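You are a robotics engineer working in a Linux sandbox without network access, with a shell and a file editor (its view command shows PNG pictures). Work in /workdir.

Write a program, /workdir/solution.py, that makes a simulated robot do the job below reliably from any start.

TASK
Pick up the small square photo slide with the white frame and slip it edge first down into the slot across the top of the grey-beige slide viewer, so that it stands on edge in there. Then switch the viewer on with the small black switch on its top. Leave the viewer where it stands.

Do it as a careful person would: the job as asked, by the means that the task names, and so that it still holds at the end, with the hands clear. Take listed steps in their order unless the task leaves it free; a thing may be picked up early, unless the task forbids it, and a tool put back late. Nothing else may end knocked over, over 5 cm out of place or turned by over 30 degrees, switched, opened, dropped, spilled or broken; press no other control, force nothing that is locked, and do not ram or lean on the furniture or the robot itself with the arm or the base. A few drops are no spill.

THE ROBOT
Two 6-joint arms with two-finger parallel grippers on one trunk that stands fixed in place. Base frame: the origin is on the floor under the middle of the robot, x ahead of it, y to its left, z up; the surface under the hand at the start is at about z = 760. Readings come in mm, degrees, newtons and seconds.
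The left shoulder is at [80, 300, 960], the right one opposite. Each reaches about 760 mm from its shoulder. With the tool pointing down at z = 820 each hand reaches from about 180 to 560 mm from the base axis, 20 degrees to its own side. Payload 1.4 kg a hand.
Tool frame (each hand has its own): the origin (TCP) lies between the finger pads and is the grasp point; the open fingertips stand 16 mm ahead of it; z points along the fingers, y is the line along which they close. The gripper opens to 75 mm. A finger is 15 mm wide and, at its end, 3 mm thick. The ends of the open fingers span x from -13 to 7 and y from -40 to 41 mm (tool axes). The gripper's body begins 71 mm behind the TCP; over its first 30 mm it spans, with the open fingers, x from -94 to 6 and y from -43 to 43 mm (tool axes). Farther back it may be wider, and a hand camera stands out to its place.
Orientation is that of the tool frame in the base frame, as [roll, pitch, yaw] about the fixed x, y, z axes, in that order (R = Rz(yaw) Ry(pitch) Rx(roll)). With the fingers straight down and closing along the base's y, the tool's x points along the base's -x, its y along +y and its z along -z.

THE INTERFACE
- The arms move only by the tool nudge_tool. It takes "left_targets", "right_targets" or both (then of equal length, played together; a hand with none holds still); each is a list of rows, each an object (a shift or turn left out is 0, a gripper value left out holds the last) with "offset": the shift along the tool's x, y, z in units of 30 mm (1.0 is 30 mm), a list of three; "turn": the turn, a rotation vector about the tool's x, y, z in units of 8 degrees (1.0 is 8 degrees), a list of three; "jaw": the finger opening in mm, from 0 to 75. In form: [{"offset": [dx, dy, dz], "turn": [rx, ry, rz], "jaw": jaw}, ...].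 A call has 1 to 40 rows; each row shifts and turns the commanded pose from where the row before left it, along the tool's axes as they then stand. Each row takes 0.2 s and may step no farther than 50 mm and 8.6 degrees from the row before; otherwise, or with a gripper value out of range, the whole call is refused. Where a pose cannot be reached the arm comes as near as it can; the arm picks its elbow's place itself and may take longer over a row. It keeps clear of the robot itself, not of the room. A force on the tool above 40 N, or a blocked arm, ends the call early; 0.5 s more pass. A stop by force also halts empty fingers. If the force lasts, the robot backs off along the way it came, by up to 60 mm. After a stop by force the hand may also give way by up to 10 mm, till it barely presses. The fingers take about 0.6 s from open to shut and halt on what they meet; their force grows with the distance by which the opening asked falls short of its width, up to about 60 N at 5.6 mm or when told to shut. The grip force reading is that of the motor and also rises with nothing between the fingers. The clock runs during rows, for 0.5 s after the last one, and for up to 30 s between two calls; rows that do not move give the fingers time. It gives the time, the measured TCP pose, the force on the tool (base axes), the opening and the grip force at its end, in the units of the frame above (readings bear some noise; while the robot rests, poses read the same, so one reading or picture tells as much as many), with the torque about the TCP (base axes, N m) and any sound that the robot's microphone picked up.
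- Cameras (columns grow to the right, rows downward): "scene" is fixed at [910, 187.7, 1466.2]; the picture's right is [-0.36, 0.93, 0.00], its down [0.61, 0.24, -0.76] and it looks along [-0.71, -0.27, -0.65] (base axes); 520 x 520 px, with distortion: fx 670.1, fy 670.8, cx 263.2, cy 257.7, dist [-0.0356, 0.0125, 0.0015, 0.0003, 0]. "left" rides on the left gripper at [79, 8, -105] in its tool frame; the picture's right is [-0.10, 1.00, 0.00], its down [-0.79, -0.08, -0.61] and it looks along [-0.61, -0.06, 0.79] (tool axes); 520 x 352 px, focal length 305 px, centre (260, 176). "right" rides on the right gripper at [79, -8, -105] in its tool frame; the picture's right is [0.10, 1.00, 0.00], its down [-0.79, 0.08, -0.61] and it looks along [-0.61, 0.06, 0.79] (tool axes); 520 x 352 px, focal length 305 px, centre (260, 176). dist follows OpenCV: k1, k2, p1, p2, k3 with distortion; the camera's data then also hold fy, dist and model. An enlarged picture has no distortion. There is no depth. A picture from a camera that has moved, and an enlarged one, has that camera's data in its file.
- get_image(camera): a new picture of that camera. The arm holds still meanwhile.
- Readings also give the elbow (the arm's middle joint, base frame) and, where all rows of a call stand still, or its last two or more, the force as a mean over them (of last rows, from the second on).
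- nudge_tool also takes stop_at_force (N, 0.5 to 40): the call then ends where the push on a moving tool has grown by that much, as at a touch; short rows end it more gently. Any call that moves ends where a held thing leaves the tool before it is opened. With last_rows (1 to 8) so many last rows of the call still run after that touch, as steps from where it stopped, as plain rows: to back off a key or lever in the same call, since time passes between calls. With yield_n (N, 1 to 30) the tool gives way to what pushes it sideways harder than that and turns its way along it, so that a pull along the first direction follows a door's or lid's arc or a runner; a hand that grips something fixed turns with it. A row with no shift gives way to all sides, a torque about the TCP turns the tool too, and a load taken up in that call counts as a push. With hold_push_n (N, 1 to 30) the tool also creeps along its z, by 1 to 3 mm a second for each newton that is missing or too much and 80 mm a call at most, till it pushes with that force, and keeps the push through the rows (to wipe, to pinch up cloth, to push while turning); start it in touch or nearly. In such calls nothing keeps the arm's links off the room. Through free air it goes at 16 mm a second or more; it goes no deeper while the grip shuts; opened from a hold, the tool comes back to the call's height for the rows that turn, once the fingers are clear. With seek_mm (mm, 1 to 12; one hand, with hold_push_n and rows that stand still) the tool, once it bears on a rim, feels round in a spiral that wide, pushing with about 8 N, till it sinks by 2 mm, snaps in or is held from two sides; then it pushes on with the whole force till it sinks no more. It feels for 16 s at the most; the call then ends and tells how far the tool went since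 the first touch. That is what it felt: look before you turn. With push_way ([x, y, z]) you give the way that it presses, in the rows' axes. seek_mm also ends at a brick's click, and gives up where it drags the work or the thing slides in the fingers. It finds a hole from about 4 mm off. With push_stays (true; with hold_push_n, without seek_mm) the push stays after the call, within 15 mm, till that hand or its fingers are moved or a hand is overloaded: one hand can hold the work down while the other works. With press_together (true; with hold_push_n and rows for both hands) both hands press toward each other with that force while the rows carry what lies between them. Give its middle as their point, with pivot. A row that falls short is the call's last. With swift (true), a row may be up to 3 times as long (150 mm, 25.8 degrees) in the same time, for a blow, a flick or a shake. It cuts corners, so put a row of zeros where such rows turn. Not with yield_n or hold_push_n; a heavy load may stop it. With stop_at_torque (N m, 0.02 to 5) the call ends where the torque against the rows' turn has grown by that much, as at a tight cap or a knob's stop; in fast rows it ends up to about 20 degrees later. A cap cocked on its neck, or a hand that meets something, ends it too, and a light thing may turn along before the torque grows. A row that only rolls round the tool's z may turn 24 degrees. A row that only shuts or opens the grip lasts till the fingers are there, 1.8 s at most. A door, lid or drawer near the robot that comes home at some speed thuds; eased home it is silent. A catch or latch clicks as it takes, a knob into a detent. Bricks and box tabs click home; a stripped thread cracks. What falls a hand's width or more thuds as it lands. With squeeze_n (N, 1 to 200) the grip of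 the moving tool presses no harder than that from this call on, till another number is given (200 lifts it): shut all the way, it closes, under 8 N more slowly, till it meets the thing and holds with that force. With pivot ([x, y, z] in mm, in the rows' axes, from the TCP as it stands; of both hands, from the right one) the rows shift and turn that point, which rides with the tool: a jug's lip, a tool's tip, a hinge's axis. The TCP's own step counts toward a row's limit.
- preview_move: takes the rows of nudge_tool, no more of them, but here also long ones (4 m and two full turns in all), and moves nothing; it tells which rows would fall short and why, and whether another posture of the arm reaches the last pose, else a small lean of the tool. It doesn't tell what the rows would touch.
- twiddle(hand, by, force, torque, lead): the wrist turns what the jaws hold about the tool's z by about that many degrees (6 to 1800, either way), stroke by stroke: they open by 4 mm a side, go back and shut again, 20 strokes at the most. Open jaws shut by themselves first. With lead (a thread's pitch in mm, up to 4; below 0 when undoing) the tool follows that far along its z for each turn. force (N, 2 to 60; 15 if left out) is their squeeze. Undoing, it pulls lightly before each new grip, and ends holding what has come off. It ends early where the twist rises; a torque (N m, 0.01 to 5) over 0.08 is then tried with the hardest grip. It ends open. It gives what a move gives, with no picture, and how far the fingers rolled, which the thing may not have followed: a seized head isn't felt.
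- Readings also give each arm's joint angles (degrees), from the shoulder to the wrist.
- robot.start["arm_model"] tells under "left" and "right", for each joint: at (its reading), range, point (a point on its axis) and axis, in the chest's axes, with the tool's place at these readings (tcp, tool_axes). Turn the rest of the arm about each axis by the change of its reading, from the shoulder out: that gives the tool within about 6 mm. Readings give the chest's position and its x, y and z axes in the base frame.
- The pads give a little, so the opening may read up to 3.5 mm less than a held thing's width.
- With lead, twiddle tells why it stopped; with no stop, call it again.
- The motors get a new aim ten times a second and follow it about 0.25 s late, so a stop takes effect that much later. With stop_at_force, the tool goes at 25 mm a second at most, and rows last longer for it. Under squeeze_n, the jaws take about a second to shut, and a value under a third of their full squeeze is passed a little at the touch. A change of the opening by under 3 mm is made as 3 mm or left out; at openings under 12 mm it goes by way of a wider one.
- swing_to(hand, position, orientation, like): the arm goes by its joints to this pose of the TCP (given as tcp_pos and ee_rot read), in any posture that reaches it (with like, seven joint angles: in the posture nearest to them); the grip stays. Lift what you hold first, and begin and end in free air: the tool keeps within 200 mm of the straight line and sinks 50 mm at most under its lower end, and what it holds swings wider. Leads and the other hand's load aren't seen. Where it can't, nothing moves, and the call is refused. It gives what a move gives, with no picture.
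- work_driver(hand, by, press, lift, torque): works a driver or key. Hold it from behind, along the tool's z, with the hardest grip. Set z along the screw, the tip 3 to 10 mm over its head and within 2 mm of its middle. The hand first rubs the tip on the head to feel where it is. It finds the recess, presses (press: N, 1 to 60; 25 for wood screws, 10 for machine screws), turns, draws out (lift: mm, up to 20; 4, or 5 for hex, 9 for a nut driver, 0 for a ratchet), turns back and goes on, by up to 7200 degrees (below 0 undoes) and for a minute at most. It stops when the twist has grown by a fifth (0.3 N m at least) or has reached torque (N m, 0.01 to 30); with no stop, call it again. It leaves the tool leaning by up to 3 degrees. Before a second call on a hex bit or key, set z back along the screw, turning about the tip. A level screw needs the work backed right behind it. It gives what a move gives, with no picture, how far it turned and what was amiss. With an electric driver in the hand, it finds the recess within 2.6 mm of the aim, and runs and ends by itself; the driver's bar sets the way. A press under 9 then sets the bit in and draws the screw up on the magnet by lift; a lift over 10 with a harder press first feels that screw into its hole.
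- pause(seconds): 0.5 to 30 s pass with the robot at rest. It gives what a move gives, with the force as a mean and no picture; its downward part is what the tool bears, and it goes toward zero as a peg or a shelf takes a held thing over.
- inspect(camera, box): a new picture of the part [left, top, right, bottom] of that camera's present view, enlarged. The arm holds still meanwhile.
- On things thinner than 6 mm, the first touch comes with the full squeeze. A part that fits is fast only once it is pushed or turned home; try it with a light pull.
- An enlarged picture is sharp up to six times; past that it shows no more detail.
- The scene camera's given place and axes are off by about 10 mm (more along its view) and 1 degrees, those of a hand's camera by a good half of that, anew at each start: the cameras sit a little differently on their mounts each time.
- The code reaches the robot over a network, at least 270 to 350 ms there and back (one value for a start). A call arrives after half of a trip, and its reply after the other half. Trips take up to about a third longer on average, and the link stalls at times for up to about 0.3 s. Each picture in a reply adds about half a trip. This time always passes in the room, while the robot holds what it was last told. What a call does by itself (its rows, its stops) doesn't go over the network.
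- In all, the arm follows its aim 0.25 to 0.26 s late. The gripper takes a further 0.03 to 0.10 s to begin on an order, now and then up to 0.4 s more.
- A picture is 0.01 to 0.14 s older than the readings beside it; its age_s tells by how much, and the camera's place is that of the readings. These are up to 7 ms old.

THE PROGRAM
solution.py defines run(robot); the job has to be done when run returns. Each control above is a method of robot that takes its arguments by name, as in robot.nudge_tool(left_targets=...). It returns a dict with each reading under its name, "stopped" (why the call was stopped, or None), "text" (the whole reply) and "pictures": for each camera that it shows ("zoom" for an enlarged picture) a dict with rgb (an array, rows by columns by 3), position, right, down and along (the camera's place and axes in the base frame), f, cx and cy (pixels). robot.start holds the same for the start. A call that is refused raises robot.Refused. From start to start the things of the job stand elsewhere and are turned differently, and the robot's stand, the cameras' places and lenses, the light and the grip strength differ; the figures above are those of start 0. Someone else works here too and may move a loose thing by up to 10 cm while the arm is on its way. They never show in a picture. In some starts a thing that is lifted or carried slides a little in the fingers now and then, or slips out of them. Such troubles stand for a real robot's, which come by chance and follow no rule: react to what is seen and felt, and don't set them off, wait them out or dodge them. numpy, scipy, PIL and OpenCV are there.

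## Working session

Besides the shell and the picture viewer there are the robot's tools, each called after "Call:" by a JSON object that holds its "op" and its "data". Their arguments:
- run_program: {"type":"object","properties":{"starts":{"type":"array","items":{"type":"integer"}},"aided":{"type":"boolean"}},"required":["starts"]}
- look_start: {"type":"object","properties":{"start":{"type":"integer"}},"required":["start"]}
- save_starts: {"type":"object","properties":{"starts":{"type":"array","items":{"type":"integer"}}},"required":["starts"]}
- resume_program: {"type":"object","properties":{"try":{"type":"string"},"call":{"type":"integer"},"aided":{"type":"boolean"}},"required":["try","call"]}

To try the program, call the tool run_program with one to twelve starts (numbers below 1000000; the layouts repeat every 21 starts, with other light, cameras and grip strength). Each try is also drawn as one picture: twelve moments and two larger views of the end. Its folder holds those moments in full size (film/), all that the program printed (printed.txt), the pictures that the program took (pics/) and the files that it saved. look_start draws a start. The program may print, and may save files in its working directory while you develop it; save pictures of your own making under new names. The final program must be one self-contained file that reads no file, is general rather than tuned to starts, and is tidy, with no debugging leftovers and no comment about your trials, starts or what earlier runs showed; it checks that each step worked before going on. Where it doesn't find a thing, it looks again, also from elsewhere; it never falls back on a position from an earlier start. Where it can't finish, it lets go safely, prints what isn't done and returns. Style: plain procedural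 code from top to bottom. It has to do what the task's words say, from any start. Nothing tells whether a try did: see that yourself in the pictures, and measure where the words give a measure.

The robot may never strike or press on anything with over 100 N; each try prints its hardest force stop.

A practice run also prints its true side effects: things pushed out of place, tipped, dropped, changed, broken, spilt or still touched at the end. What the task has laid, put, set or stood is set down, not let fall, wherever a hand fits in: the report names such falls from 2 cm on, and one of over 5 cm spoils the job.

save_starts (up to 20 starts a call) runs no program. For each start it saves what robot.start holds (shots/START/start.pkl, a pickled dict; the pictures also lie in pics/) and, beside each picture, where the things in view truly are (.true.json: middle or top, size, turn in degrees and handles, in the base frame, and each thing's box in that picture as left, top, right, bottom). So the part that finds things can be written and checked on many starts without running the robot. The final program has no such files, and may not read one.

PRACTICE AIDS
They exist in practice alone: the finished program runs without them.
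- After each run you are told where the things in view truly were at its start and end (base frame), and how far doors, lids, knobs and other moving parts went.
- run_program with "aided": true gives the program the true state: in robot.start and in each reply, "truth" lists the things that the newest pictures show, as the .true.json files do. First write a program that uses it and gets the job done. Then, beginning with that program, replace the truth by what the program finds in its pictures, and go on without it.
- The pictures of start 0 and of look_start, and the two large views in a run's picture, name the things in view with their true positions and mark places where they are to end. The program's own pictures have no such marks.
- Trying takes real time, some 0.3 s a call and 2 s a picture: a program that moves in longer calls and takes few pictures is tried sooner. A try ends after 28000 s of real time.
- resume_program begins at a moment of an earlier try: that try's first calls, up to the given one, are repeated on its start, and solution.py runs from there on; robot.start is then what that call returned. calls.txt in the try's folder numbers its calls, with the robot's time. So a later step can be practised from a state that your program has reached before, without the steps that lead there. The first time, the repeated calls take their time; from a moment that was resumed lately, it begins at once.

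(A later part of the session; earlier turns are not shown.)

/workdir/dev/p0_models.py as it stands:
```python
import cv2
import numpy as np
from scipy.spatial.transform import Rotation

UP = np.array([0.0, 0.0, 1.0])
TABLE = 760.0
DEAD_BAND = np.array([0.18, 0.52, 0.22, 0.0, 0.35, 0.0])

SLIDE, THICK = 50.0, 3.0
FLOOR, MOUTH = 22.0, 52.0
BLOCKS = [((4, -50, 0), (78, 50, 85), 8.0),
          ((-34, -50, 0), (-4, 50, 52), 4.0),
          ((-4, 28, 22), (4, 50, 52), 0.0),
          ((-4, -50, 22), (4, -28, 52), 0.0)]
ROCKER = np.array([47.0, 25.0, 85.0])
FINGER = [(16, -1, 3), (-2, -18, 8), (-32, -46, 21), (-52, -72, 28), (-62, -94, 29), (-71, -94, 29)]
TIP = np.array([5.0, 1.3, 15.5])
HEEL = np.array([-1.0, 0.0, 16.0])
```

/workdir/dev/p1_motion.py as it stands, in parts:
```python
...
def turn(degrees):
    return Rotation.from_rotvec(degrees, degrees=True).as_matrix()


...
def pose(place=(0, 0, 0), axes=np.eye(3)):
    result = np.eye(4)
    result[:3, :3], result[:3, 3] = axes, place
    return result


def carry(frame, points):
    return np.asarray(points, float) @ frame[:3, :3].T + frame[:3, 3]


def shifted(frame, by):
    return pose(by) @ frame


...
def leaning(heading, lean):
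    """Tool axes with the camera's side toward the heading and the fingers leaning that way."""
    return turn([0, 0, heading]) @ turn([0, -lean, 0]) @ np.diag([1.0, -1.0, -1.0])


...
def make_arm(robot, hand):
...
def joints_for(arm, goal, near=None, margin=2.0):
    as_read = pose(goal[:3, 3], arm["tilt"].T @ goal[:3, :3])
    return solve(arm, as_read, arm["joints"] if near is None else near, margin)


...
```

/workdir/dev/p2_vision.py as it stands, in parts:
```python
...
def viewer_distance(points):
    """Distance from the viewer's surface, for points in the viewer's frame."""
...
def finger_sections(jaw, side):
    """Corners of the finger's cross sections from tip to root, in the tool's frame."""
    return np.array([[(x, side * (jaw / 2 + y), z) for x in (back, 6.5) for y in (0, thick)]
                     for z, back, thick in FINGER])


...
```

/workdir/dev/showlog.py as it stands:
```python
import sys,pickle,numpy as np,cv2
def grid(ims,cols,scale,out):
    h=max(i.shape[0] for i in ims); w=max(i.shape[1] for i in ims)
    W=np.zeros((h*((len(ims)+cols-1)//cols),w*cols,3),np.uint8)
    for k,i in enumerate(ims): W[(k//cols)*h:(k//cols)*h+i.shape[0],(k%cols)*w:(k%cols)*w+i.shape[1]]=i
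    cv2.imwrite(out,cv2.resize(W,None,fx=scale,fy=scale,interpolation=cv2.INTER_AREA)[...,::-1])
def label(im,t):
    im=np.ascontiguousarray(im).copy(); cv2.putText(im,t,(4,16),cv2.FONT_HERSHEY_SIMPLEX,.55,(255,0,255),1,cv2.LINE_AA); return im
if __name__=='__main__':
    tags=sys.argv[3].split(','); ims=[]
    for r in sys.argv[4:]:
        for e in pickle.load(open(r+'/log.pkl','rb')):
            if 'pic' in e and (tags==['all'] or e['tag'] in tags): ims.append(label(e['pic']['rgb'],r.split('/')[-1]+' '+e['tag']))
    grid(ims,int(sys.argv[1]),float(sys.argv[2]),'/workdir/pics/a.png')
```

```bash
cd /workdir; cat dev/p2_vision.py; cat dev/common.py; cat dev/e2.py
```

```text
# ---------------------------------------------------------------- shapes

def viewer_distance(points):
    """Distance from the viewer's surface, for points in the viewer's frame."""
    distances = []
    for low, high, radius in BLOCKS:
        out = np.maximum(np.add(low, radius) - points, points - np.subtract(high, radius))
        distances.append(np.linalg.norm(np.maximum(out, 0), axis=-1) + np.minimum(out.max(axis=-1), 0) - radius)
    return np.min(distances, axis=0)


def box_edges(low, high, radius, eye, piece):
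    """Pieces of a rounded box's edges seen from the eye: two ends, and how vague each is."""
    low, high, found = np.add(low, radius), np.subtract(high, radius), []
    for along in range(3):
        across = [(along + 1) % 3, (along + 2) % 3]
        for signs in np.array([(1, 1), (1, -1), (-1, 1), (-1, -1)]):
            core = np.where(signs > 0, high[across], low[across])
            sight = eye[across] - core
            if (sight * signs > radius).all():
                normal, vague = unit(signs), radius / 3
            else:
                share = min(radius / np.linalg.norm(sight), 1.0)
                sideways = unit(sight)[::-1] * [-1, 1] * np.sqrt(1 - share ** 2)
                normal, vague = share * unit(sight) + sideways * np.sign(sideways @ signs), radius / 40
                if (normal * signs < 0).any():
                    continue
            marks = np.linspace(low[along] + 0.7, high[along] - 0.7, int((high[along] - low[along]) / piece) + 2)
            points = np.zeros((len(marks), 3))
            points[:, along], points[:, across] = marks, core + radius * normal
            found += [np.r_[first, second, vague] for first, second in zip(points, points[1:])]
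    return found


def viewer_edges(eye):
    edges = np.array([edge for block in BLOCKS for edge in box_edges(*block, eye, 11.0)])
    middles = (edges[:, :3] + edges[:, 3:6]) / 2
    edges[middles[:, 2] < 5, 6] = 1.5
    sight = middles[:, None] + unit(eye - middles)[:, None] * np.geomspace(0.7, 130, 45)[:, None]
    return edges[viewer_distance(sight).min(axis=1) > -0.15]


def slide_edges(eye):
    marks = np.linspace(-0.45, 0.45, 6) * SLIDE
    side = np.c_[marks, np.full(6, SLIDE / 2), np.zeros(6)]
    sides = [side @ turn([0, 0, 90 * quarter]).T for quarter in range(4)]
    return np.concatenate([np.c_[points[:-1], points[1:], np.zeros(5)] for points in sides])


def finger_sections(jaw, side):
    """Corners of the finger's cross sections from tip to root, in the tool's frame."""
    return np.array([[(x, side * (jaw / 2 + y), z) for x in (back, 6.5) for y in (0, thick)]
                     for z, back, thick in FINGER])


# ---------------------------------------------------------------- pictures

def project(picture, points):
    """Pixels of points given in the camera's frame."""
    depth = np.maximum(points[..., 2:], 1e-3)
    return points[..., :2] / depth * picture["f"] + [picture["cx"] - 0.5, picture["cy"] - 0.5]


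def rays(picture, pixels):
    flat = (np.asarray(pixels, float) - [picture["cx"] - 0.5, picture["cy"] - 0.5]) / picture["f"]
    return np.concatenate([flat, np.ones_like(flat[..., :1])], axis=-1)


def sample(image, pixels):
    """Colours at these pixels; not a number outside the picture."""
    flat = np.clip(pixels, -9, 9999).reshape(-1, pixels.shape[-2], 2).astype(np.float32)
    colours = cv2.remap(image, flat, None, cv2.INTER_LINEAR, borderValue=[np.nan] * 3)
    return colours.reshape(pixels.shape[:-1] + image.shape[2:])


def uncovered(picture, hulls):
    """The picture's colours, blanked behind these point sets (camera frame)."""
    mask = np.zeros(picture["rgb"].shape[:2], np.uint8)
    for points in hulls:
        cv2.fillConvexPoly(mask, cv2.convexHull(np.int32(np.clip(project(picture, points), -9999, 9999))), 1)
    image = picture["rgb"].astype(np.float32)
    image[cv2.dilate(mask, np.ones((3, 3), np.uint8), iterations=int(picture["f"] / 150)) > 0] = np.nan
    return image


def hand_hulls(eye, jaw):
    sections = [finger_sections(jaw, side) for side in (1, -1)]
    parts = [finger[index:index + 2].reshape(-1, 3) for finger in sections for index in range(len(FINGER) - 1)]
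    parts.append([(x, y, z) for x in (-94, 6) for y in (-75, 75) for z in (-68, -90)])
    return [carry(np.linalg.inv(eye), points) for points in parts]


def finger_tips(picture):
    """Pixels of the two fingers' outermost corners, dark against the table."""
    grey = cv2.GaussianBlur(picture["rgb"].max(axis=2).astype(np.float32), (0, 0), 0.8)
    grey = grey[:grey.shape[0] * 3 // 4]
    tips, half = [], grey.shape[1] // 2
    for left in (0, half):
        part = grey[:, left:left + half]
        level = np.percentile(part[-40:], 10), np.percentile(part[:half // 2], 50)
        for _ in range(2):
            count, labels = cv2.connectedComponents(np.uint8(part < np.mean(level)))
            width = np.bincount(labels[-1], minlength=count)[1:]
            if not width.any():
                return None
            rows, columns = np.nonzero(labels == width.argmax() + 1)
            top = rows < rows.min() + 6
            row, column = rows[top].mean(), columns[top].mean()
            near = part[max(int(row) - 12, 0):int(row) + 24, max(int(column) - 16, 0):int(column) + 16]
            level = np.percentile(near, [5, 70])
        tips.append([column + left, row])
    return np.array(tips)


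def eye_from_tips(picture, eye, jaw):
    """The camera's pose on the tool, corrected so that it sees the fingertips where they are."""
    tips = finger_tips(picture)
    if tips is None:
        return None
    first, second = rays(picture, tips) @ eye[:3, :3].T
    normal = unit(np.cross(first, second))
    closing = unit([0, 1, 0] - normal * normal[1])
    righting = turn(np.degrees(np.cross(closing, [0, 1, 0])))
    span = jaw + 2 * TIP[1]
    depths = np.linalg.lstsq(np.c_[-first, second], closing * span, rcond=None)[0]
    place = [TIP[0], -span / 2, TIP[2]] - righting @ first * depths[0]
    if np.linalg.norm(place - eye[:3, 3]) > 35 or closing[1] < np.cos(np.radians(3)):
        return None
    return pose(place, righting @ eye[:3, :3])


def edge_profiles(picture, image, frame, edges, reach, bright_inside):
    """For each edge piece, the contrast at each offset across it and its motion per pose step."""
    points = edges[:, None, :3] + (edges[:, None, 3:6] - edges[:, None, :3]) * np.linspace(0, 1, 15)[:, None]
    pixels = project(picture, carry(frame, points))
    normals = unit(pixels[:, -1] - pixels[:, 0])[:, ::-1] * [1, -1]
    if bright_inside:
        normals *= np.sign(np.sum(normals * (pixels[:, 7] - project(picture, frame[:3, 3])), axis=1))[:, None]
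    offsets = np.arange(-reach - 1, reach + 2)
    colours = sample(image, pixels[:, :, None] + normals[:, None, None] * offsets[:, None]).mean(axis=1)
    change = colours[:, 2:] - colours[:, :-2]
    contrast = np.maximum(-change @ [0.3, 0.5, 0.9], 0) if bright_inside else np.linalg.norm(change, axis=2)
    moved = [project(picture, carry(frame @ stepped(np.eye(4), step), points[:, 7])) for step in np.eye(6) * 0.1]
    return contrast, np.einsum("pnk,nk->np", moved - pixels[:, 7], normals) * 10


def fit_edges(picture, image, guess, edges_for, spread, bright_inside=False):
    """Fit a thing's pose (camera frame) to the edges in a picture.

    spread is the guess's uncertainty along and about the thing's axes. Gives the pose, the share
    of its visible edges that were found, and the uncertainty that is left.
    """
    frame, spread, random = guess, np.array(spread, float), np.random.default_rng(0)
    scale = picture["f"] / np.linalg.norm(guess[:3, 3])
    for narrowing in (1.0, 0.4, 0.15):
        edges = edges_for(np.linalg.inv(frame)[:3, 3])
        reach = int(np.clip(3 * scale * narrowing * spread[:3].max(), 6, 90))
        contrast, slope = edge_profiles(picture, image, frame, edges, reach, bright_inside)
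        strength = np.nan_to_num(contrast / (contrast + 25), nan=0.15)
        strength = cv2.GaussianBlur(strength, (0, 1), 0.6 + reach / 30)
        so_far = gap(np.eye(4), np.linalg.inv(guess) @ frame)
        middle, cover = np.zeros(6), np.diag((spread * narrowing * 1.2) ** 2)
        for _ in range(4):
            steps = np.r_[[middle], random.multivariate_normal(middle, cover, 3000)]
            columns = np.clip(np.rint(steps @ slope.T).astype(int) + reach, 0, 2 * reach)
            score = strength[np.arange(len(edges)), columns].sum(axis=1)
            score -= 0.1 * (((steps + so_far) / spread) ** 2).sum(axis=1)
            best = steps[np.argsort(-score)[:40]]
            middle, cover = best[0], np.cov(best.T)
        frame = frame @ stepped(np.eye(4), middle)
    for reach in (5, 3, 3):
        edges = edges_for(np.linalg.inv(frame)[:3, 3])
        contrast, slope = edge_profiles(picture, image, frame, edges, reach, bright_inside)
        seen = np.isfinite(contrast).all(axis=1)
        contrast, slope, vague = contrast[seen], slope[seen], edges[seen, 6] * scale
        peak = np.argmax(contrast[:, 1:-1] * np.hanning(2 * reach + 5)[3:-3], axis=1) + 1
        before, at, after = [contrast[np.arange(len(peak)), peak + shift] for shift in (-1, 0, 1)]
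        miss = peak - reach + np.clip((after - before) / np.maximum(2 * (2 * at - before - after), 1e-6), -1, 1)
        noise = np.sqrt(0.35 ** 2 + vague ** 2 + (6 / (at + 0.1)) ** 2)
        so_far, step = gap(np.eye(4), np.linalg.inv(guess) @ frame), np.zeros(6)
        for _ in range(6):
            weight = 1 / (noise ** 2 + (miss - slope @ step) ** 2 / 2)
            knowledge = slope.T @ (slope * weight[:, None]) + np.diag(spread ** -2)
            step = np.linalg.solve(knowledge, slope.T @ (weight * miss) - so_far / spread ** 2)
        frame = frame @ stepped(np.eye(4), step)
    found = (at > 9) & (np.abs(miss - slope @ step) < 1 + vague)
    return frame, found.sum() / max(len(found), 12), np.sqrt(np.diag(np.linalg.inv(knowledge)))


def white_squares(picture):
    """Corner pixels of bright four-sided patches that have a darker window."""
    white = cv2.GaussianBlur(picture["rgb"].min(axis=2), (0, 0), 0.7)
    found = []
    for level in np.linspace(np.percentile(white, 20), white.max() - 3, 22):
        contours = cv2.findContours(np.uint8(white > level), cv2.RETR_CCOMP, cv2.CHAIN_APPROX_SIMPLE)[0]
        for contour in contours:
            if len(contour) < 4 or cv2.contourArea(contour, True) > -120:
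                continue
            hull = cv2.convexHull(contour)
            corners = cv2.approxPolyN(hull, 4).reshape(-1, 2).astype(np.float32) if len(hull) >= 4 else []
            if len(corners) != 4 or cv2.contourArea(contour) < 0.85 * cv2.contourArea(corners):
                continue
            middle = corners.mean(axis=0)
            rim = np.concatenate([np.linspace(corners[i - 1], corners[i], 8) for i in range(4)]) - middle
            window, frame, around = [np.nanmedian(sample(np.float32(white), middle + share * rim))
                                     for share in (0.3, 0.84, 1.2)]
            if frame > around + 6 and frame > window + 4:
                found.append(corners[::-1] if cv2.contourArea(corners, True) > 0 else corners)
    return found


def square_poses(picture, corners):
    """Poses (camera frame) of the slide's upper face that fit four corner pixels."""
    square = np.array([(-1, 1, 0), (1, 1, 0), (1, -1, 0), (-1, -1, 0)]) * SLIDE / 2
    _, turns, places, _ = cv2.solvePnPGeneric(square, rays(picture, corners[::-1])[:, :2].copy(), np.eye(3), None,
                                              flags=cv2.SOLVEPNP_IPPE_SQUARE)
    return [pose(place.ravel(), cv2.Rodrigues(rotation)[0]) for rotation, place in zip(turns, places)]
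import pickle,glob,types,sys,time,warnings
for f in ['p0_models','p1_motion','p2_vision']: exec(open(f'/workdir/dev/{f}.py').read())
from showlog import grid,label
np.set_printoptions(precision=2,suppress=True,linewidth=200)
def logs(*pats):
  for pat in pats:
    for r in sorted(glob.glob('/workdir/runs/'+pat+'/log.pkl')): yield r.split('/')[-2], pickle.load(open(r,'rb'))
def draw(im,pic,frame,edges,col=(0,255,0)):
    for e in edges:
        a,b=project(pic,carry(frame,e[:6].reshape(2,3)))
        cv2.line(im,tuple(np.int32(np.clip(a,-2000,2000)*16)),tuple(np.int32(np.clip(b,-2000,2000)*16)),col if e[6]<.5 else (0,128,255),1,cv2.LINE_AA,4)
def truth_of(e,name):
    for t in e['truth'] or []:
        if t['name']==name: return t

import pickle
LOG=[]
def snap(arm,box,tag):
    r=arm['robot'].inspect(camera=arm['hand'],box=[float(b) for b in box])
    LOG.append(dict(tag=tag,hand=arm['hand'],pic=r['pictures']['zoom'],read=arm['read'].copy(),eye=arm['eye'].copy(),jaw=arm['jaw'],joints=arm['joints'],truth=r.get('truth')))
def far(arm,T):
    q=joints_for(arm,T)
    if q is None: q=joints_for(arm,T,arm['home'])
    if q is None: print('unreachable',T[:3,3]); return False
    path=sweep(arm['joints'],q)
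    follow(arm,path); return True
def run(robot):
    np.set_printoptions(precision=1,suppress=True)
    arms={h:make_arm(robot,h) for h in ['left','right']}
    T={t['name']:t for t in robot.start['truth']}
    LOG.append(dict(tag='start',truth=robot.start['truth']))
    v=np.array(T['slide viewer']['centre'])*[1,1,0]+[-22,0,760]
    s=np.array(T['photo slide']['centre']); yaw=T['photo slide']['yaw']
    FULL=[0,0,520,352]
    for h,a in arms.items(): snap(a,[130,88,390,264],'tips')
    far(arms['left'],pose([300,380,930],leaning(180,0)))
    a=arms['right']
    for y in (-150,0):
        far(a,pose([360,y,915],leaning(180,-3))); snap(a,FULL,'survey')
    far(a,pose(v+[-55,0,135],leaning(180,-25))); snap(a,FULL,'v25')
    far(a,pose(v+[-45,0,135],leaning(180,-45))); snap(a,FULL,'v45')
    for z in (128,114):
        g=pose(v+[-28,0,z],leaning(180,-60))
        settle(a,g)
        snap(a,FULL,'v60'); snap(a,[100,0,420,217],'v60z')
    far(a,pose(v+[-40,0,150],leaning(180,-40))); far(a,pose(v+[20,25,145],leaning(180,-35))); snap(a,FULL,'sw')
    far(a,pose(v+[-70,-50,170],leaning(180,-35)))
    far(a,pose([400,-200,930],leaning(130,0)))
    best=None
    for lean in (30,25,15,0,-15):
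        for k in range(4):
            az=yaw+90*k; R=leaning(az,lean); d=turn([0,0,az])@[1,0,0]
            g=pose(s-15*d-16*R[:,2]+[0,0,100 if np.linalg.norm((s-v)[:2])<170 else 70],R)
            q=joints_for(a,g,a['home'])
            if q is not None and (best is None or (lean==best[2] and np.abs(q-a['home']).max()<best[0])): best=(np.abs(q-a['home']).max(),g,lean,az)
    g=best[1]
    far(a,shifted(g,[0,0,20])) ; far(a,g); snap(a,FULL,'s1'); snap(a,[130,30,390,206],'s1z')
    if np.linalg.norm((s-v)[:2])>=170:
        settle(a,shifted(g,[0,0,-40])); snap(a,FULL,'s2'); snap(a,[130,30,390,206],'s2z')
    pickle.dump(LOG,open('log.pkl','wb'))
```

```bash
cd /workdir; cat dev/showlog.py dev/sheet.py dev/kin.py dev/t8.py; cat start0/pics/*.true.json 2>/dev/null | head -50; cat shots/0/pics/*scene*.true.json | head -c 3000; ls runs/011_start0 runs/011_start0/pics | head -50
```

```text
import sys,pickle,numpy as np,cv2
def grid(ims,cols,scale,out):
    h=max(i.shape[0] for i in ims); w=max(i.shape[1] for i in ims)
    W=np.zeros((h*((len(ims)+cols-1)//cols),w*cols,3),np.uint8)
    for k,i in enumerate(ims): W[(k//cols)*h:(k//cols)*h+i.shape[0],(k%cols)*w:(k%cols)*w+i.shape[1]]=i
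    cv2.imwrite(out,cv2.resize(W,None,fx=scale,fy=scale,interpolation=cv2.INTER_AREA)[...,::-1])
def label(im,t):
    im=np.ascontiguousarray(im).copy(); cv2.putText(im,t,(4,16),cv2.FONT_HERSHEY_SIMPLEX,.55,(255,0,255),1,cv2.LINE_AA); return im
if __name__=='__main__':
    tags=sys.argv[3].split(','); ims=[]
    for r in sys.argv[4:]:
        for e in pickle.load(open(r+'/log.pkl','rb')):
            if 'pic' in e and (tags==['all'] or e['tag'] in tags): ims.append(label(e['pic']['rgb'],r.split('/')[-1]+' '+e['tag']))
    grid(ims,int(sys.argv[1]),float(sys.argv[2]),'/workdir/pics/a.png')
import sys
from PIL import Image, ImageDraw
def sheet(files,out,cols=3,scale=1.0):
    ims=[Image.open(f).convert('RGB') for f in files]
    w=int(max(i.width for i in ims)*scale); h=int(max(i.height for i in ims)*scale)
    W=Image.new('RGB',(w*cols,h*((len(ims)+cols-1)//cols)))
    for k,(f,i) in enumerate(zip(files,ims)):
        i=i.resize((int(i.width*scale),int(i.height*scale)),Image.LANCZOS)
        ImageDraw.Draw(i).text((3,3),'/'.join(f.split('/')[-3::2]),fill=(255,0,255))
        W.paste(i,((k%cols)*w,(k//cols)*h))
    W.save(out)
if __name__=='__main__':
    sheet(sys.argv[4:],sys.argv[1],int(sys.argv[2]),float(sys.argv[3]))
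import pickle, numpy as np
from scipy.spatial.transform import Rotation as Rot
from scipy.optimize import least_squares
M=pickle.load(open('/workdir/shots/0/start.pkl','rb'))['arm_model']
def fk(hand,q,model=M,pts=False):
    m=model[hand]; R=np.eye(3); t=np.zeros(3); P=[]
    for i in range(7):
        a=np.array(m['axis'][i]); p=np.array(m['point'][i])
        P.append(R@p+t+[0,0,960])
        if np.linalg.norm(a)<.5: continue
        Ri=Rot.from_rotvec(a/np.linalg.norm(a)*np.radians(q[i]-m['at'][i])).as_matrix()
        t=R@(p-Ri@p)+t; R=R@Ri
    out=(R@np.array(m['tcp'])+t+[0,0,960], R@np.array(m['tool_axes']).T)
    return out+(P,) if pts else out
def ik(hand,p,R,q0=None):
    m=M[hand]; idx=[0,1,3,4,5,6]
    lo=np.array([m['range'][i][0] for i in idx]); hi=np.array([m['range'][i][1] for i in idx])
    q0=np.array(m['at'] if q0 is None else q0,float)
    def full(x):
        q=np.zeros(7); q[idx]=x; return q
    def res(x):
        pp,RR=fk(hand,full(x)); return np.r_[pp-p, 200*Rot.from_matrix(RR@R.T).as_rotvec()]
    r=least_squares(res,np.clip(q0[idx],lo+.1,hi-.1),bounds=(lo,hi))
    return full(r.x), np.linalg.norm(r.fun)
def tool(az,lean):
    """tool x points (horizontally) along azimuth az; lean>0 tilts the fingers toward that azimuth"""
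    d=np.array([np.cos(np.radians(az)),np.sin(np.radians(az)),0]); up=np.array([0,0,1.]); l=np.radians(lean)
    z=np.sin(l)*d-np.cos(l)*up; x=np.cos(l)*d+np.sin(l)*up
    return np.c_[x,np.cross(z,x),z]
exec(open('common.py').read())
ims=[]
for name,L in logs('008*','011*'):
    eye={e['hand']:eye_from_tips(e['pic'],e['eye'],e['jaw']) for e in L if e['tag']=='tips'}
    print(name,[gap([e for e in L if e['tag']=='tips' and e['hand']==h][0]['eye'],eye[h]) for h in eye])
    for e in L:
        if e['tag'] in('s1','s1z','s2','s2z'):
            pic=e['pic']; cam=e['read']@eye['right']; t0=time.time()
            sq=white_squares(pic)
            if not sq: print('  none',e['tag']); continue
            tr=truth_of(e,'photo slide')
            F=max([F for c in sq for F in square_poses(pic,c)],key=lambda F:(cam@F)[2,2]-abs((cam@F)[2,3]-763)/300)
            im=uncovered(pic,hand_hulls(eye['right'],e['jaw']))
            F,share,sd=fit_edges(pic,im,F,slide_edges,[1,1,4,6,6,2],True)
            W=cam@F; E=levelling(W[:3,2]); p=e['read'][:3,3]+E@(W[:3,3]-e['read'][:3,3])
            yaw=np.degrees(np.arctan2(W[1,0],W[0,0]))
            print('  ',e['tag'].ljust(3),len(sq),round(share,2),'sd',sd[2:5],'tool',(eye['right']@F)[:3,3],'tilt',turn_of(E)[:2],'poserr',p-tr['centre']-[0,0,2],'yawerr',round((yaw-tr['yaw']+45)%90-45,1),round(time.time()-t0,2))
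            o=np.nan_to_num(im,nan=0)*.5+pic['rgb']*.5; o=np.uint8(o); draw(o,pic,F,slide_edges(0)); 
            if e['tag']=='s1': ims.append(label(o,name))
grid(ims[:6],3,1,'../pics/a.png')
{"time_s": 0.0, "things": [{"name": "photo slide", "centre": [422.0, -151.0, 761.0], "size": [50.0, 50.0, 3.0], "yaw": -104.0, "tilt": 0, "foot_top_z": [760.0, 763.0], "box": [133, 346, 184, 386]}, {"name": "slide viewer slot", "top": [471.0, 70.0, 782.0], "size": [56.0, 7.0], "yaw": 90.0}, {"name": "slide viewer switch", "centre": [519.0, 95.0, 849.0], "handles": [[510.0, 95.0, 853.0]], "moves": "turns", "axis": [0.0, -1.0, 0.0], "pivot": [518.0, 95.0, 845.0], "now": -0.0, "shut_open": [0.0, 24.0], "box": [302, 428, 321, 452]}, {"name": "slide viewer", "centre": [493.0, 70.0, 802.0], "size": [100.0, 112.0, 85.0], "yaw": 90.0, "tilt": 0, "foot_top_z": [760.0, 845.0], "box": [240, 389, 348, 508]}, {"name": "coin", "centre": [640.0, -410.0, 761.0], "size": [23.0, 23.0, 3.0], "yaw": -30.0, "tilt": 0, "foot_top_z": [760.0, 763.0]}, {"name": "battery tester button", "centre": [670.0, 380.0, 784.0], "handles": [[670.0, 380.0, 786.0]], "moves": "slides", "axis": [0.0, 0.0, -1.0], "now": -0.0, "shut_open": [0.0, 2.0]}, {"name": "rechargeable battery", "centre": [680.0, 320.0, 767.0], "size": [14.0, 50.0, 14.0], "yaw": 90.0, "tilt": 0, "foot_top_z": [760.0, 774.0]}, {"name": "rechargeable battery", "centre": [680.0, 280.0, 767.0], "size": [14.0, 50.0, 14.0], "yaw": -105.0, "tilt": 0, "foot_top_z": [760.0, 774.0]}, {"name": "coin", "centre": [680.0, -410.0, 761.0], "size": [26.0, 26.0, 2.0], "yaw": -30.0, "tilt": 0, "foot_top_z": [760.0, 762.0]}, {"name": "battery tester", "centre": [690.0, 400.0, 773.0], "size": [85.0, 110.0, 27.0], "yaw": -90.0, "tilt": 0, "foot_top_z": [760.0, 787.0]}, {"name":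 "counting money jar", "centre": [755.0, -320.0, 830.0], "size": [112.0, 120.0, 140.0], "yaw": -90.0, "tilt": 0, "foot_top_z": [760.0, 900.0]}]}runs/011_start0:
calls.txt
film
film.png
log.pkl
pics
printed.txt
solution.py

runs/011_start0/pics:
000_left.json
000_left.png
000_right.json
000_right.png
000_scene.json
000_scene.png
001_zoom.json
001_zoom.png
002_zoom.json
002_zoom.png
005_zoom.json
005_zoom.png
008_zoom.json
008_zoom.png
010_zoom.json
010_zoom.png
012_zoom.json
012_zoom.png
016_zoom.json
016_zoom.png
017_zoom.json
017_zoom.png
022_zoom.json
022_zoom.png
023_zoom.json
023_zoom.png
025_zoom.json
025_zoom.png
032_zoom.json
032_zoom.png
033_zoom.json
033_zoom.png
037_zoom.json
037_zoom.png
038_zoom.json
038_zoom.png
```

View /workdir/start0/pics/000_scene.png

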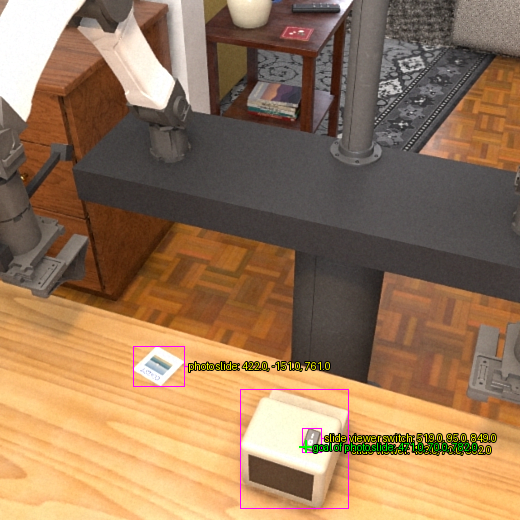

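```bash
cd /workdir; python3 dev/showlog.py 3 1 survey,v25,v45,v60,v60z,sw runs/011_start0
```

```text
(no output)
```

View /workdir/pics/a.png

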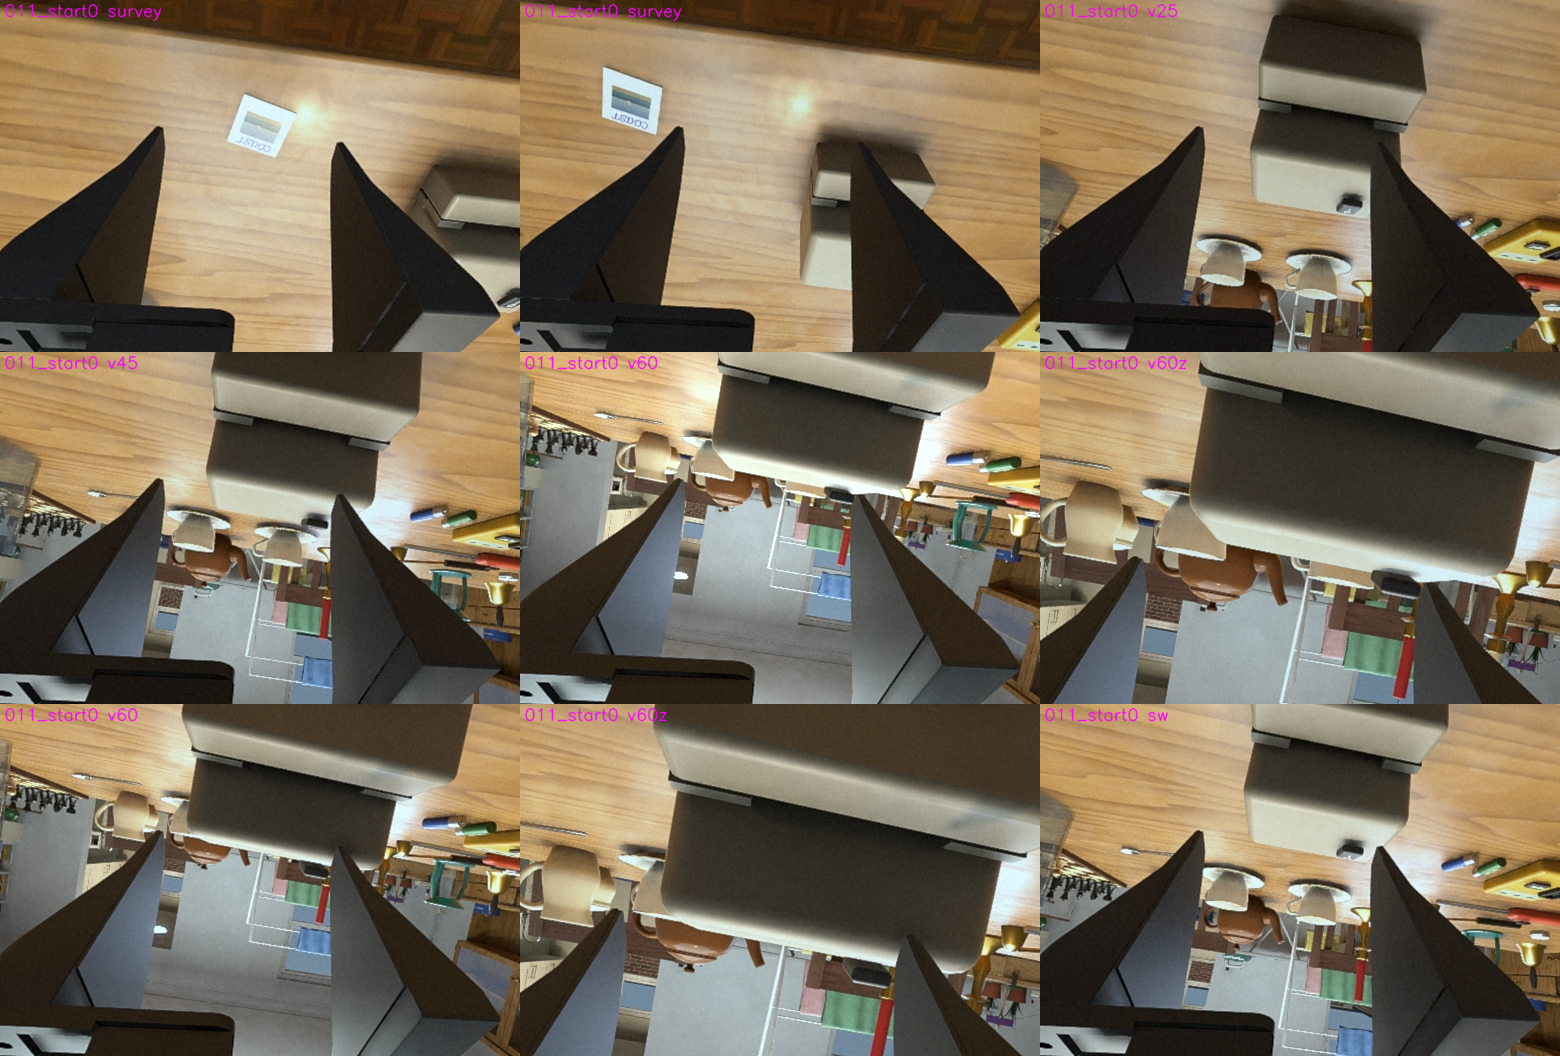

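```bash
cd /workdir; python3 dev/showlog.py 6 0.6 survey,v25 runs/011_start{2,7,8,13,16,22,23} runs/008_start{18,24}
```

```text
(no output)
```

View /workdir/pics/a.png

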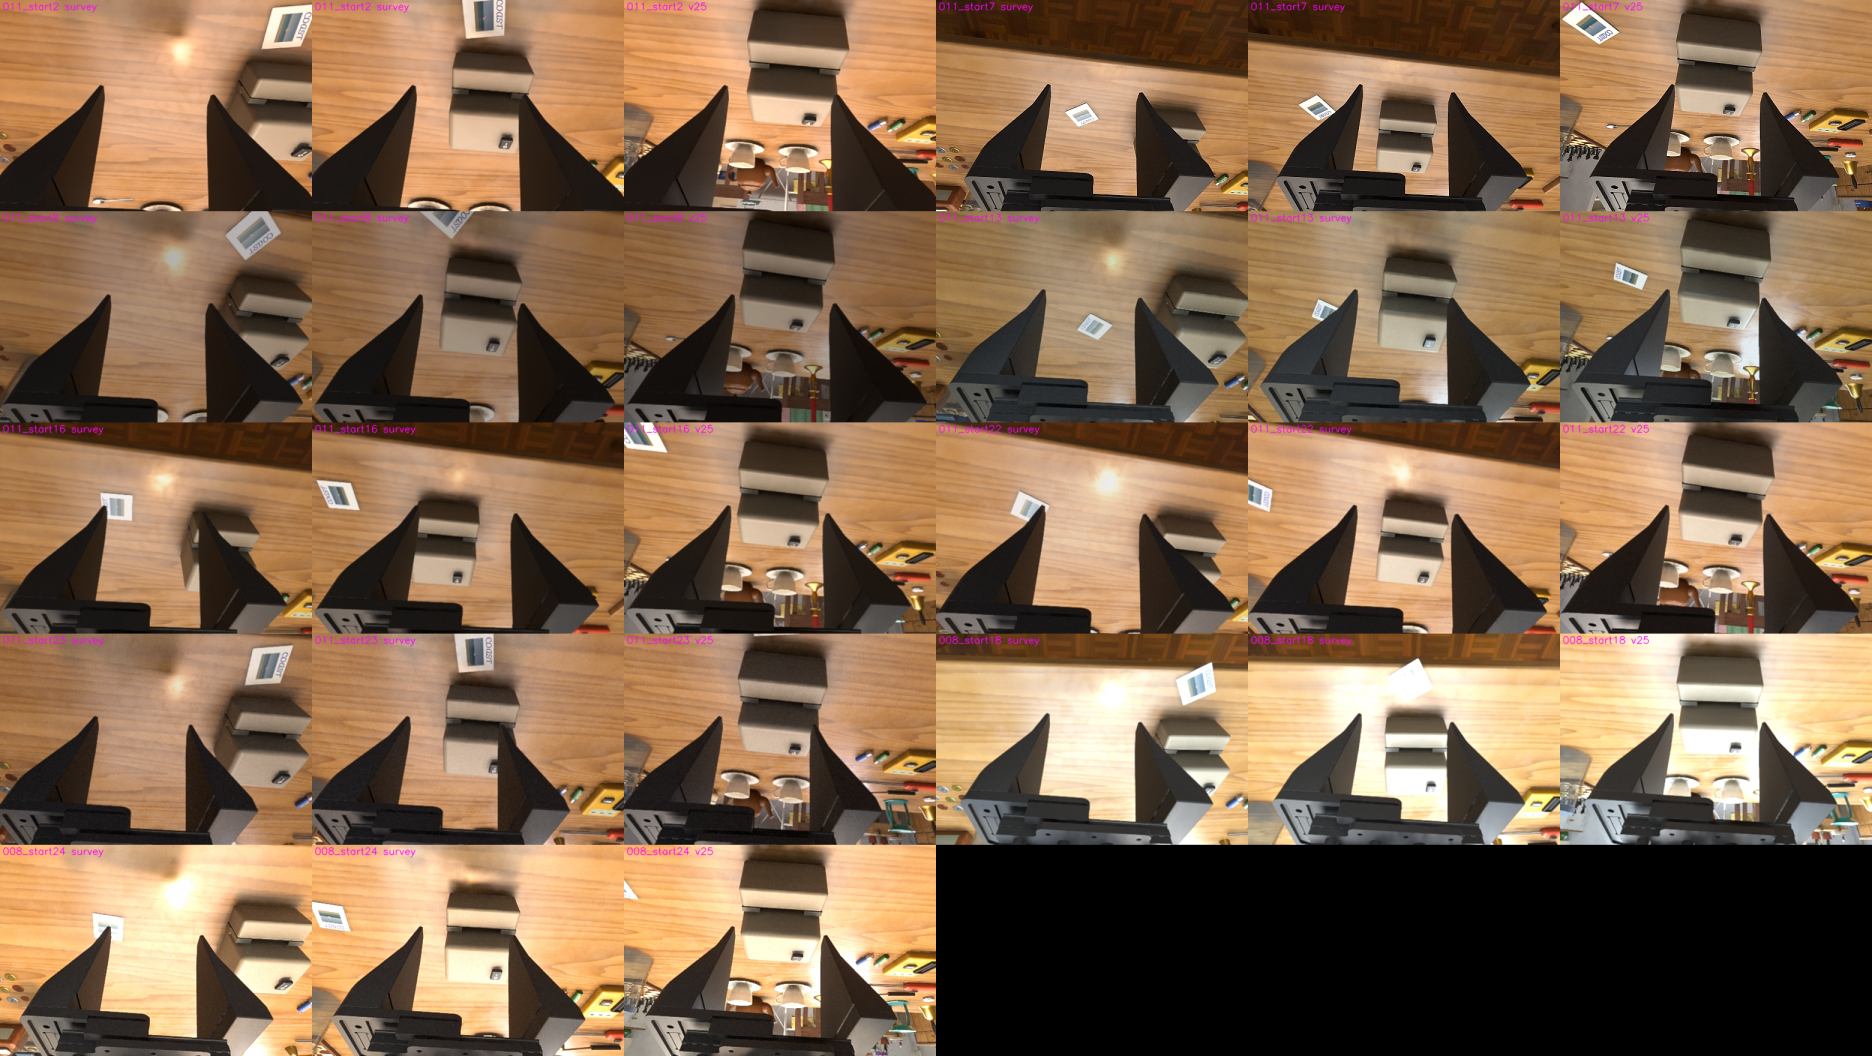

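```bash
cd /workdir/dev; cat > p3_plan.py <<'EOF'


# ---------------------------------------------------------------- planning

def hand_points(jaw):
    """Points all over the fingers, the gripper's body, its camera and the wrist."""
    points = []
    for side in (1, -1):
        sections = finger_sections(jaw, side)
        rings = np.linspace(sections[:-1], sections[1:], 4)
        points.append(np.linspace(rings[:, :, :2], rings[:, :, 2:], 6).reshape(-1, 3))
    for low, high in HAND_BOXES:
        marks = [np.linspace(first, last, int((last - first) / 22) + 2) for first, last in zip(low, high)]
        points.append(np.reshape(np.meshgrid(*marks), (3, -1)).T)
    return np.concatenate(points)


def room(tool, viewer, points):
    """Least distance of these points on the tool from the viewer and its switch."""
    points = carry(np.linalg.inv(viewer) @ tool, points)
    return min(viewer_distance(points).min(), np.linalg.norm(points - ROCKER, axis=1).min() - 14)


def heading_of(frame):
    return np.degrees(np.arctan2(frame[1, 0], frame[0, 0]))


def grip_pose(slide, heading, lean):
    """Tool pose with the fingertips beside the lying slide, on the surface that it lies on."""
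    heading += (heading_of(slide) - heading + 45) % 90 - 45
    axes = leaning(heading, lean)
    ahead = turn([0, 0, heading])[:, 0]
    back = SLIDE / 2 - BITE if lean in GOOD_LEANS else 0.0
    return pose(slide[:3, 3] - THICK * UP - back * ahead - axes @ (HEEL if lean >= 0 else TOE), axes)


def grip_options(arm, slide, viewer, leans):
    """Ways to take the slide that the arm reaches with room to spare: cost, heading, lean."""
    options, points = [], hand_points(APPROACH_JAW)
    for lean in leans:
        for heading in heading_of(slide) + np.arange(0, 360, 90):
            grip = grip_pose(slide, heading, lean)
            low = joints_for(arm, grip, arm["home"], margin=5.0)
            high = None if low is None else joints_for(arm, shifted(grip, HOVER * UP), low, margin=4.0)
            if high is None:
                continue
            space = min(room(shifted(grip, lift * UP), viewer, points) for lift in np.linspace(0, HOVER, 4))
            if space > 8:
                stretch = np.abs(low - arm["home"]).max()
                options.append((abs(lean - leans[0]) + stretch / 20 + max(25 - space, 0), heading, lean))
    return options
EOF
cat >> p0_tmp.txt <<'EOF'
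EOF
rm p0_tmp.txt
python3 - <<'EOF'
s=open('/workdir/dev/p0_models.py').read()
s=s.replace('''HEEL = np.array([-1.0, 0.0, 16.0])
''','''HEEL, TOE = np.array([-1.0, 0.0, 16.0]), np.array([6.5, 0.0, 16.0])
HAND_BOXES = [((-94, -75, -101), (6, 75, -71)), ((-75, -32, -250), (-15, 32, -101)),
              ((-130, -35, -220), (-45, 35, -150)), ((6, -28, -122), (96, 28, -88))]

BITE, HOVER, APPROACH_JAW = 11.0, 45.0, 66.0
GOOD_LEANS, OTHER_LEANS = (30, 25, 20), (0, 10, -10, -20, -30)
''')
open('/workdir/dev/p0_models.py','w').write(s)
s=open('/workdir/dev/common.py').read()
s=s.replace("'p2_vision']","'p2_vision','p3_plan']")
open('/workdir/dev/common.py','w').write(s)
EOF
cat > t9.py <<'EOF'
exec(open('common.py').read())
import json
def load(n):
    st=pickle.load(open(f'/workdir/shots/{n}/start.pkl','rb'))
    T={}
    for f in glob.glob(f'/workdir/shots/{n}/pics/*.true.json'):
        for t in json.load(open(f))['things']: T[t['name']]=t
    return types.SimpleNamespace(start=st),T
if __name__=='__main__':
  for n in range(21):
    rb,T=load(n)
    if 'photo slide' not in T or 'slide viewer' not in T:
        rb,T=load(n+21) if n+21<40 else (rb,T)
        if 'photo slide' not in T or 'slide viewer' not in T: print(n,'?'); continue
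    arms=[make_arm(rb,h) for h in('left','right')]
    V=pose(np.array(T['slide viewer']['centre'])*[1,1,0]+[-22,0,760]); S=pose(np.array(T['photo slide']['centre'])*[1,1,0]+[0,0,763],turn([0,0,T['photo slide']['yaw']]))
    t0=time.time()
    o=sorted([(round(c),a['hand'][0],round(h%360),l) for a in arms for c,h,l in grip_options(a,S,V,GOOD_LEANS)])
    o2=sorted([(round(c),a['hand'][0],round(h%360),l) for a in arms for c,h,l in grip_options(a,S,V,OTHER_LEANS)])
    print(n,V[:2,3],S[:2,3],o[:3],'|',o2[:2],round(time.time()-t0,1))
EOF
python3 t9.py; python3 -c "
import pickle;m=pickle.load(open('/workdir/shots/0/start.pkl','rb'))['arm_model']['right'];print(m['range'],m['at'])"
```

```text
0 [471.  70.] [ 422. -151.] [(5, 'r', 76, 30), (10, 'r', 76, 25), (12, 'r', 256, 20)] | [(2, 'r', 166, 0), (2, 'r', 256, 0)] 0.3
1 [471.  20.] [ 462. -241.] [(5, 'r', 68, 30), (10, 'r', 68, 25), (12, 'r', 248, 20)] | [(1, 'r', 158, 0), (3, 'r', 248, 0)] 0.3
2 [421.  20.] [340.   4.] [(5, 'l', 9, 30), (10, 'l', 9, 25), (15, 'l', 9, 20)] | [(33, 'l', 189, -30), (33, 'l', 189, -20)] 0.3
3 [421.  20.] [ 444. -229.] [(4, 'r', 84, 30), (9, 'r', 84, 25), (13, 'r', 264, 20)] | [(1, 'r', 174, 0), (3, 'r', 264, 0)] 0.3
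4 [421.  70.] [ 384. -172.] [(3, 'r', 122, 30), (4, 'r', 302, 30), (8, 'r', 122, 25)] | [(1, 'r', 212, 0), (4, 'r', 122, 0)] 0.3
5 [471.  20.] [ 506. -199.] [] | [(2, 'r', 146, 0), (2, 'r', 236, 0)] 0.3
6 [471.  70.] [378. -96.] [(3, 'r', 138, 30), (4, 'r', 318, 30), (8, 'r', 138, 25)] | [(2, 'r', 228, 0), (3, 'r', 138, 0)] 0.3
7 [521.  20.] [ 525. -153.] [] | [(3, 'r', 126, 0), (12, 'r', 216, -10)] 0.3
8 [421.  20.] [328. -35.] [(3, 'l', 56, 30), (4, 'r', 326, 30), (8, 'l', 56, 25)] | [(3, 'l', 56, 0), (8, 'r', 326, 0)] 0.3
9 [521.  20.] [ 575. -154.] [] | [(22, 'r', 149, -20), (22, 'r', 239, -20)] 0.3
10 [471.  20.] [ 373. -151.] [(5, 'r', 86, 30), (7, 'r', 176, 25), (10, 'r', 86, 25)] | [(1, 'r', 176, 0), (3, 'r', 266, 0)] 0.3
11 [471.  70.] [570. -67.] [] | [(32, 'r', 254, -30)] 0.3
12 [471. -30.] [ 516. -213.] [(4, 'r', 97, 30), (9, 'r', 97, 25), (14, 'r', 97, 20)] | [(2, 'r', 187, 0), (4, 'r', 97, 0)] 0.3
13 [421.  20.] [ 515. -133.] [] | [(2, 'r', 155, 0), (12, 'r', 155, -10)] 0.3
14 [421.  20.] [ 382. -141.] [(2, 'r', 151, 30), (5, 'r', 331, 30), (7, 'r', 151, 25)] | [(2, 'r', 241, 0), (3, 'r', 151, 0)] 0.3
15 [521.  70.] [467. -77.] [] | [(2, 'r', 158, 0), (4, 'r', 248, 0)] 0.3
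16 [471. -30.] [ 445. -205.] [(4, 'r', 91, 30), (9, 'r', 91, 25), (14, 'r', 91, 20)] | [(1, 'r', 181, 0), (4, 'r', 271, 0)] 0.3
17 [471.  70.] [ 516. -172.] [(8, 'r', 112, 25), (13, 'r', 112, 20), (14, 'r', 292, 20)] | [(3, 'r', 202, 0), (4, 'r', 112, 0)] 0.3
18 [471.  20.] [376.  10.] [(3, 'r', 301, 30), (4, 'l', 31, 30), (8, 'r', 301, 25)] | [(9, 'l', 31, 0), (15, 'l', 31, 10)] 0.3
19 [421.  20.] [451. -96.] [(13, 'r', 140, 20)] | [(18, 'r', 140, 10), (47, 'r', 230, -30)] 0.3
20 [471.  70.] [ 429. -167.] [(5, 'r', 321, 30), (7, 'r', 141, 25), (10, 'r', 321, 25)] | [(1, 'r', 231, 0), (3, 'r', 141, 0)] 0.3
[[-148.0, 173.0], [-88.0, 118.0], [0.0, 0.0], [2.0, 175.0], [-88.0, 88.0], [2.0, 178.0], [-118.0, 118.0]] [-0.33, 26.86, 0.0, 93.44, 59.51, 90.45, -0.25]
```

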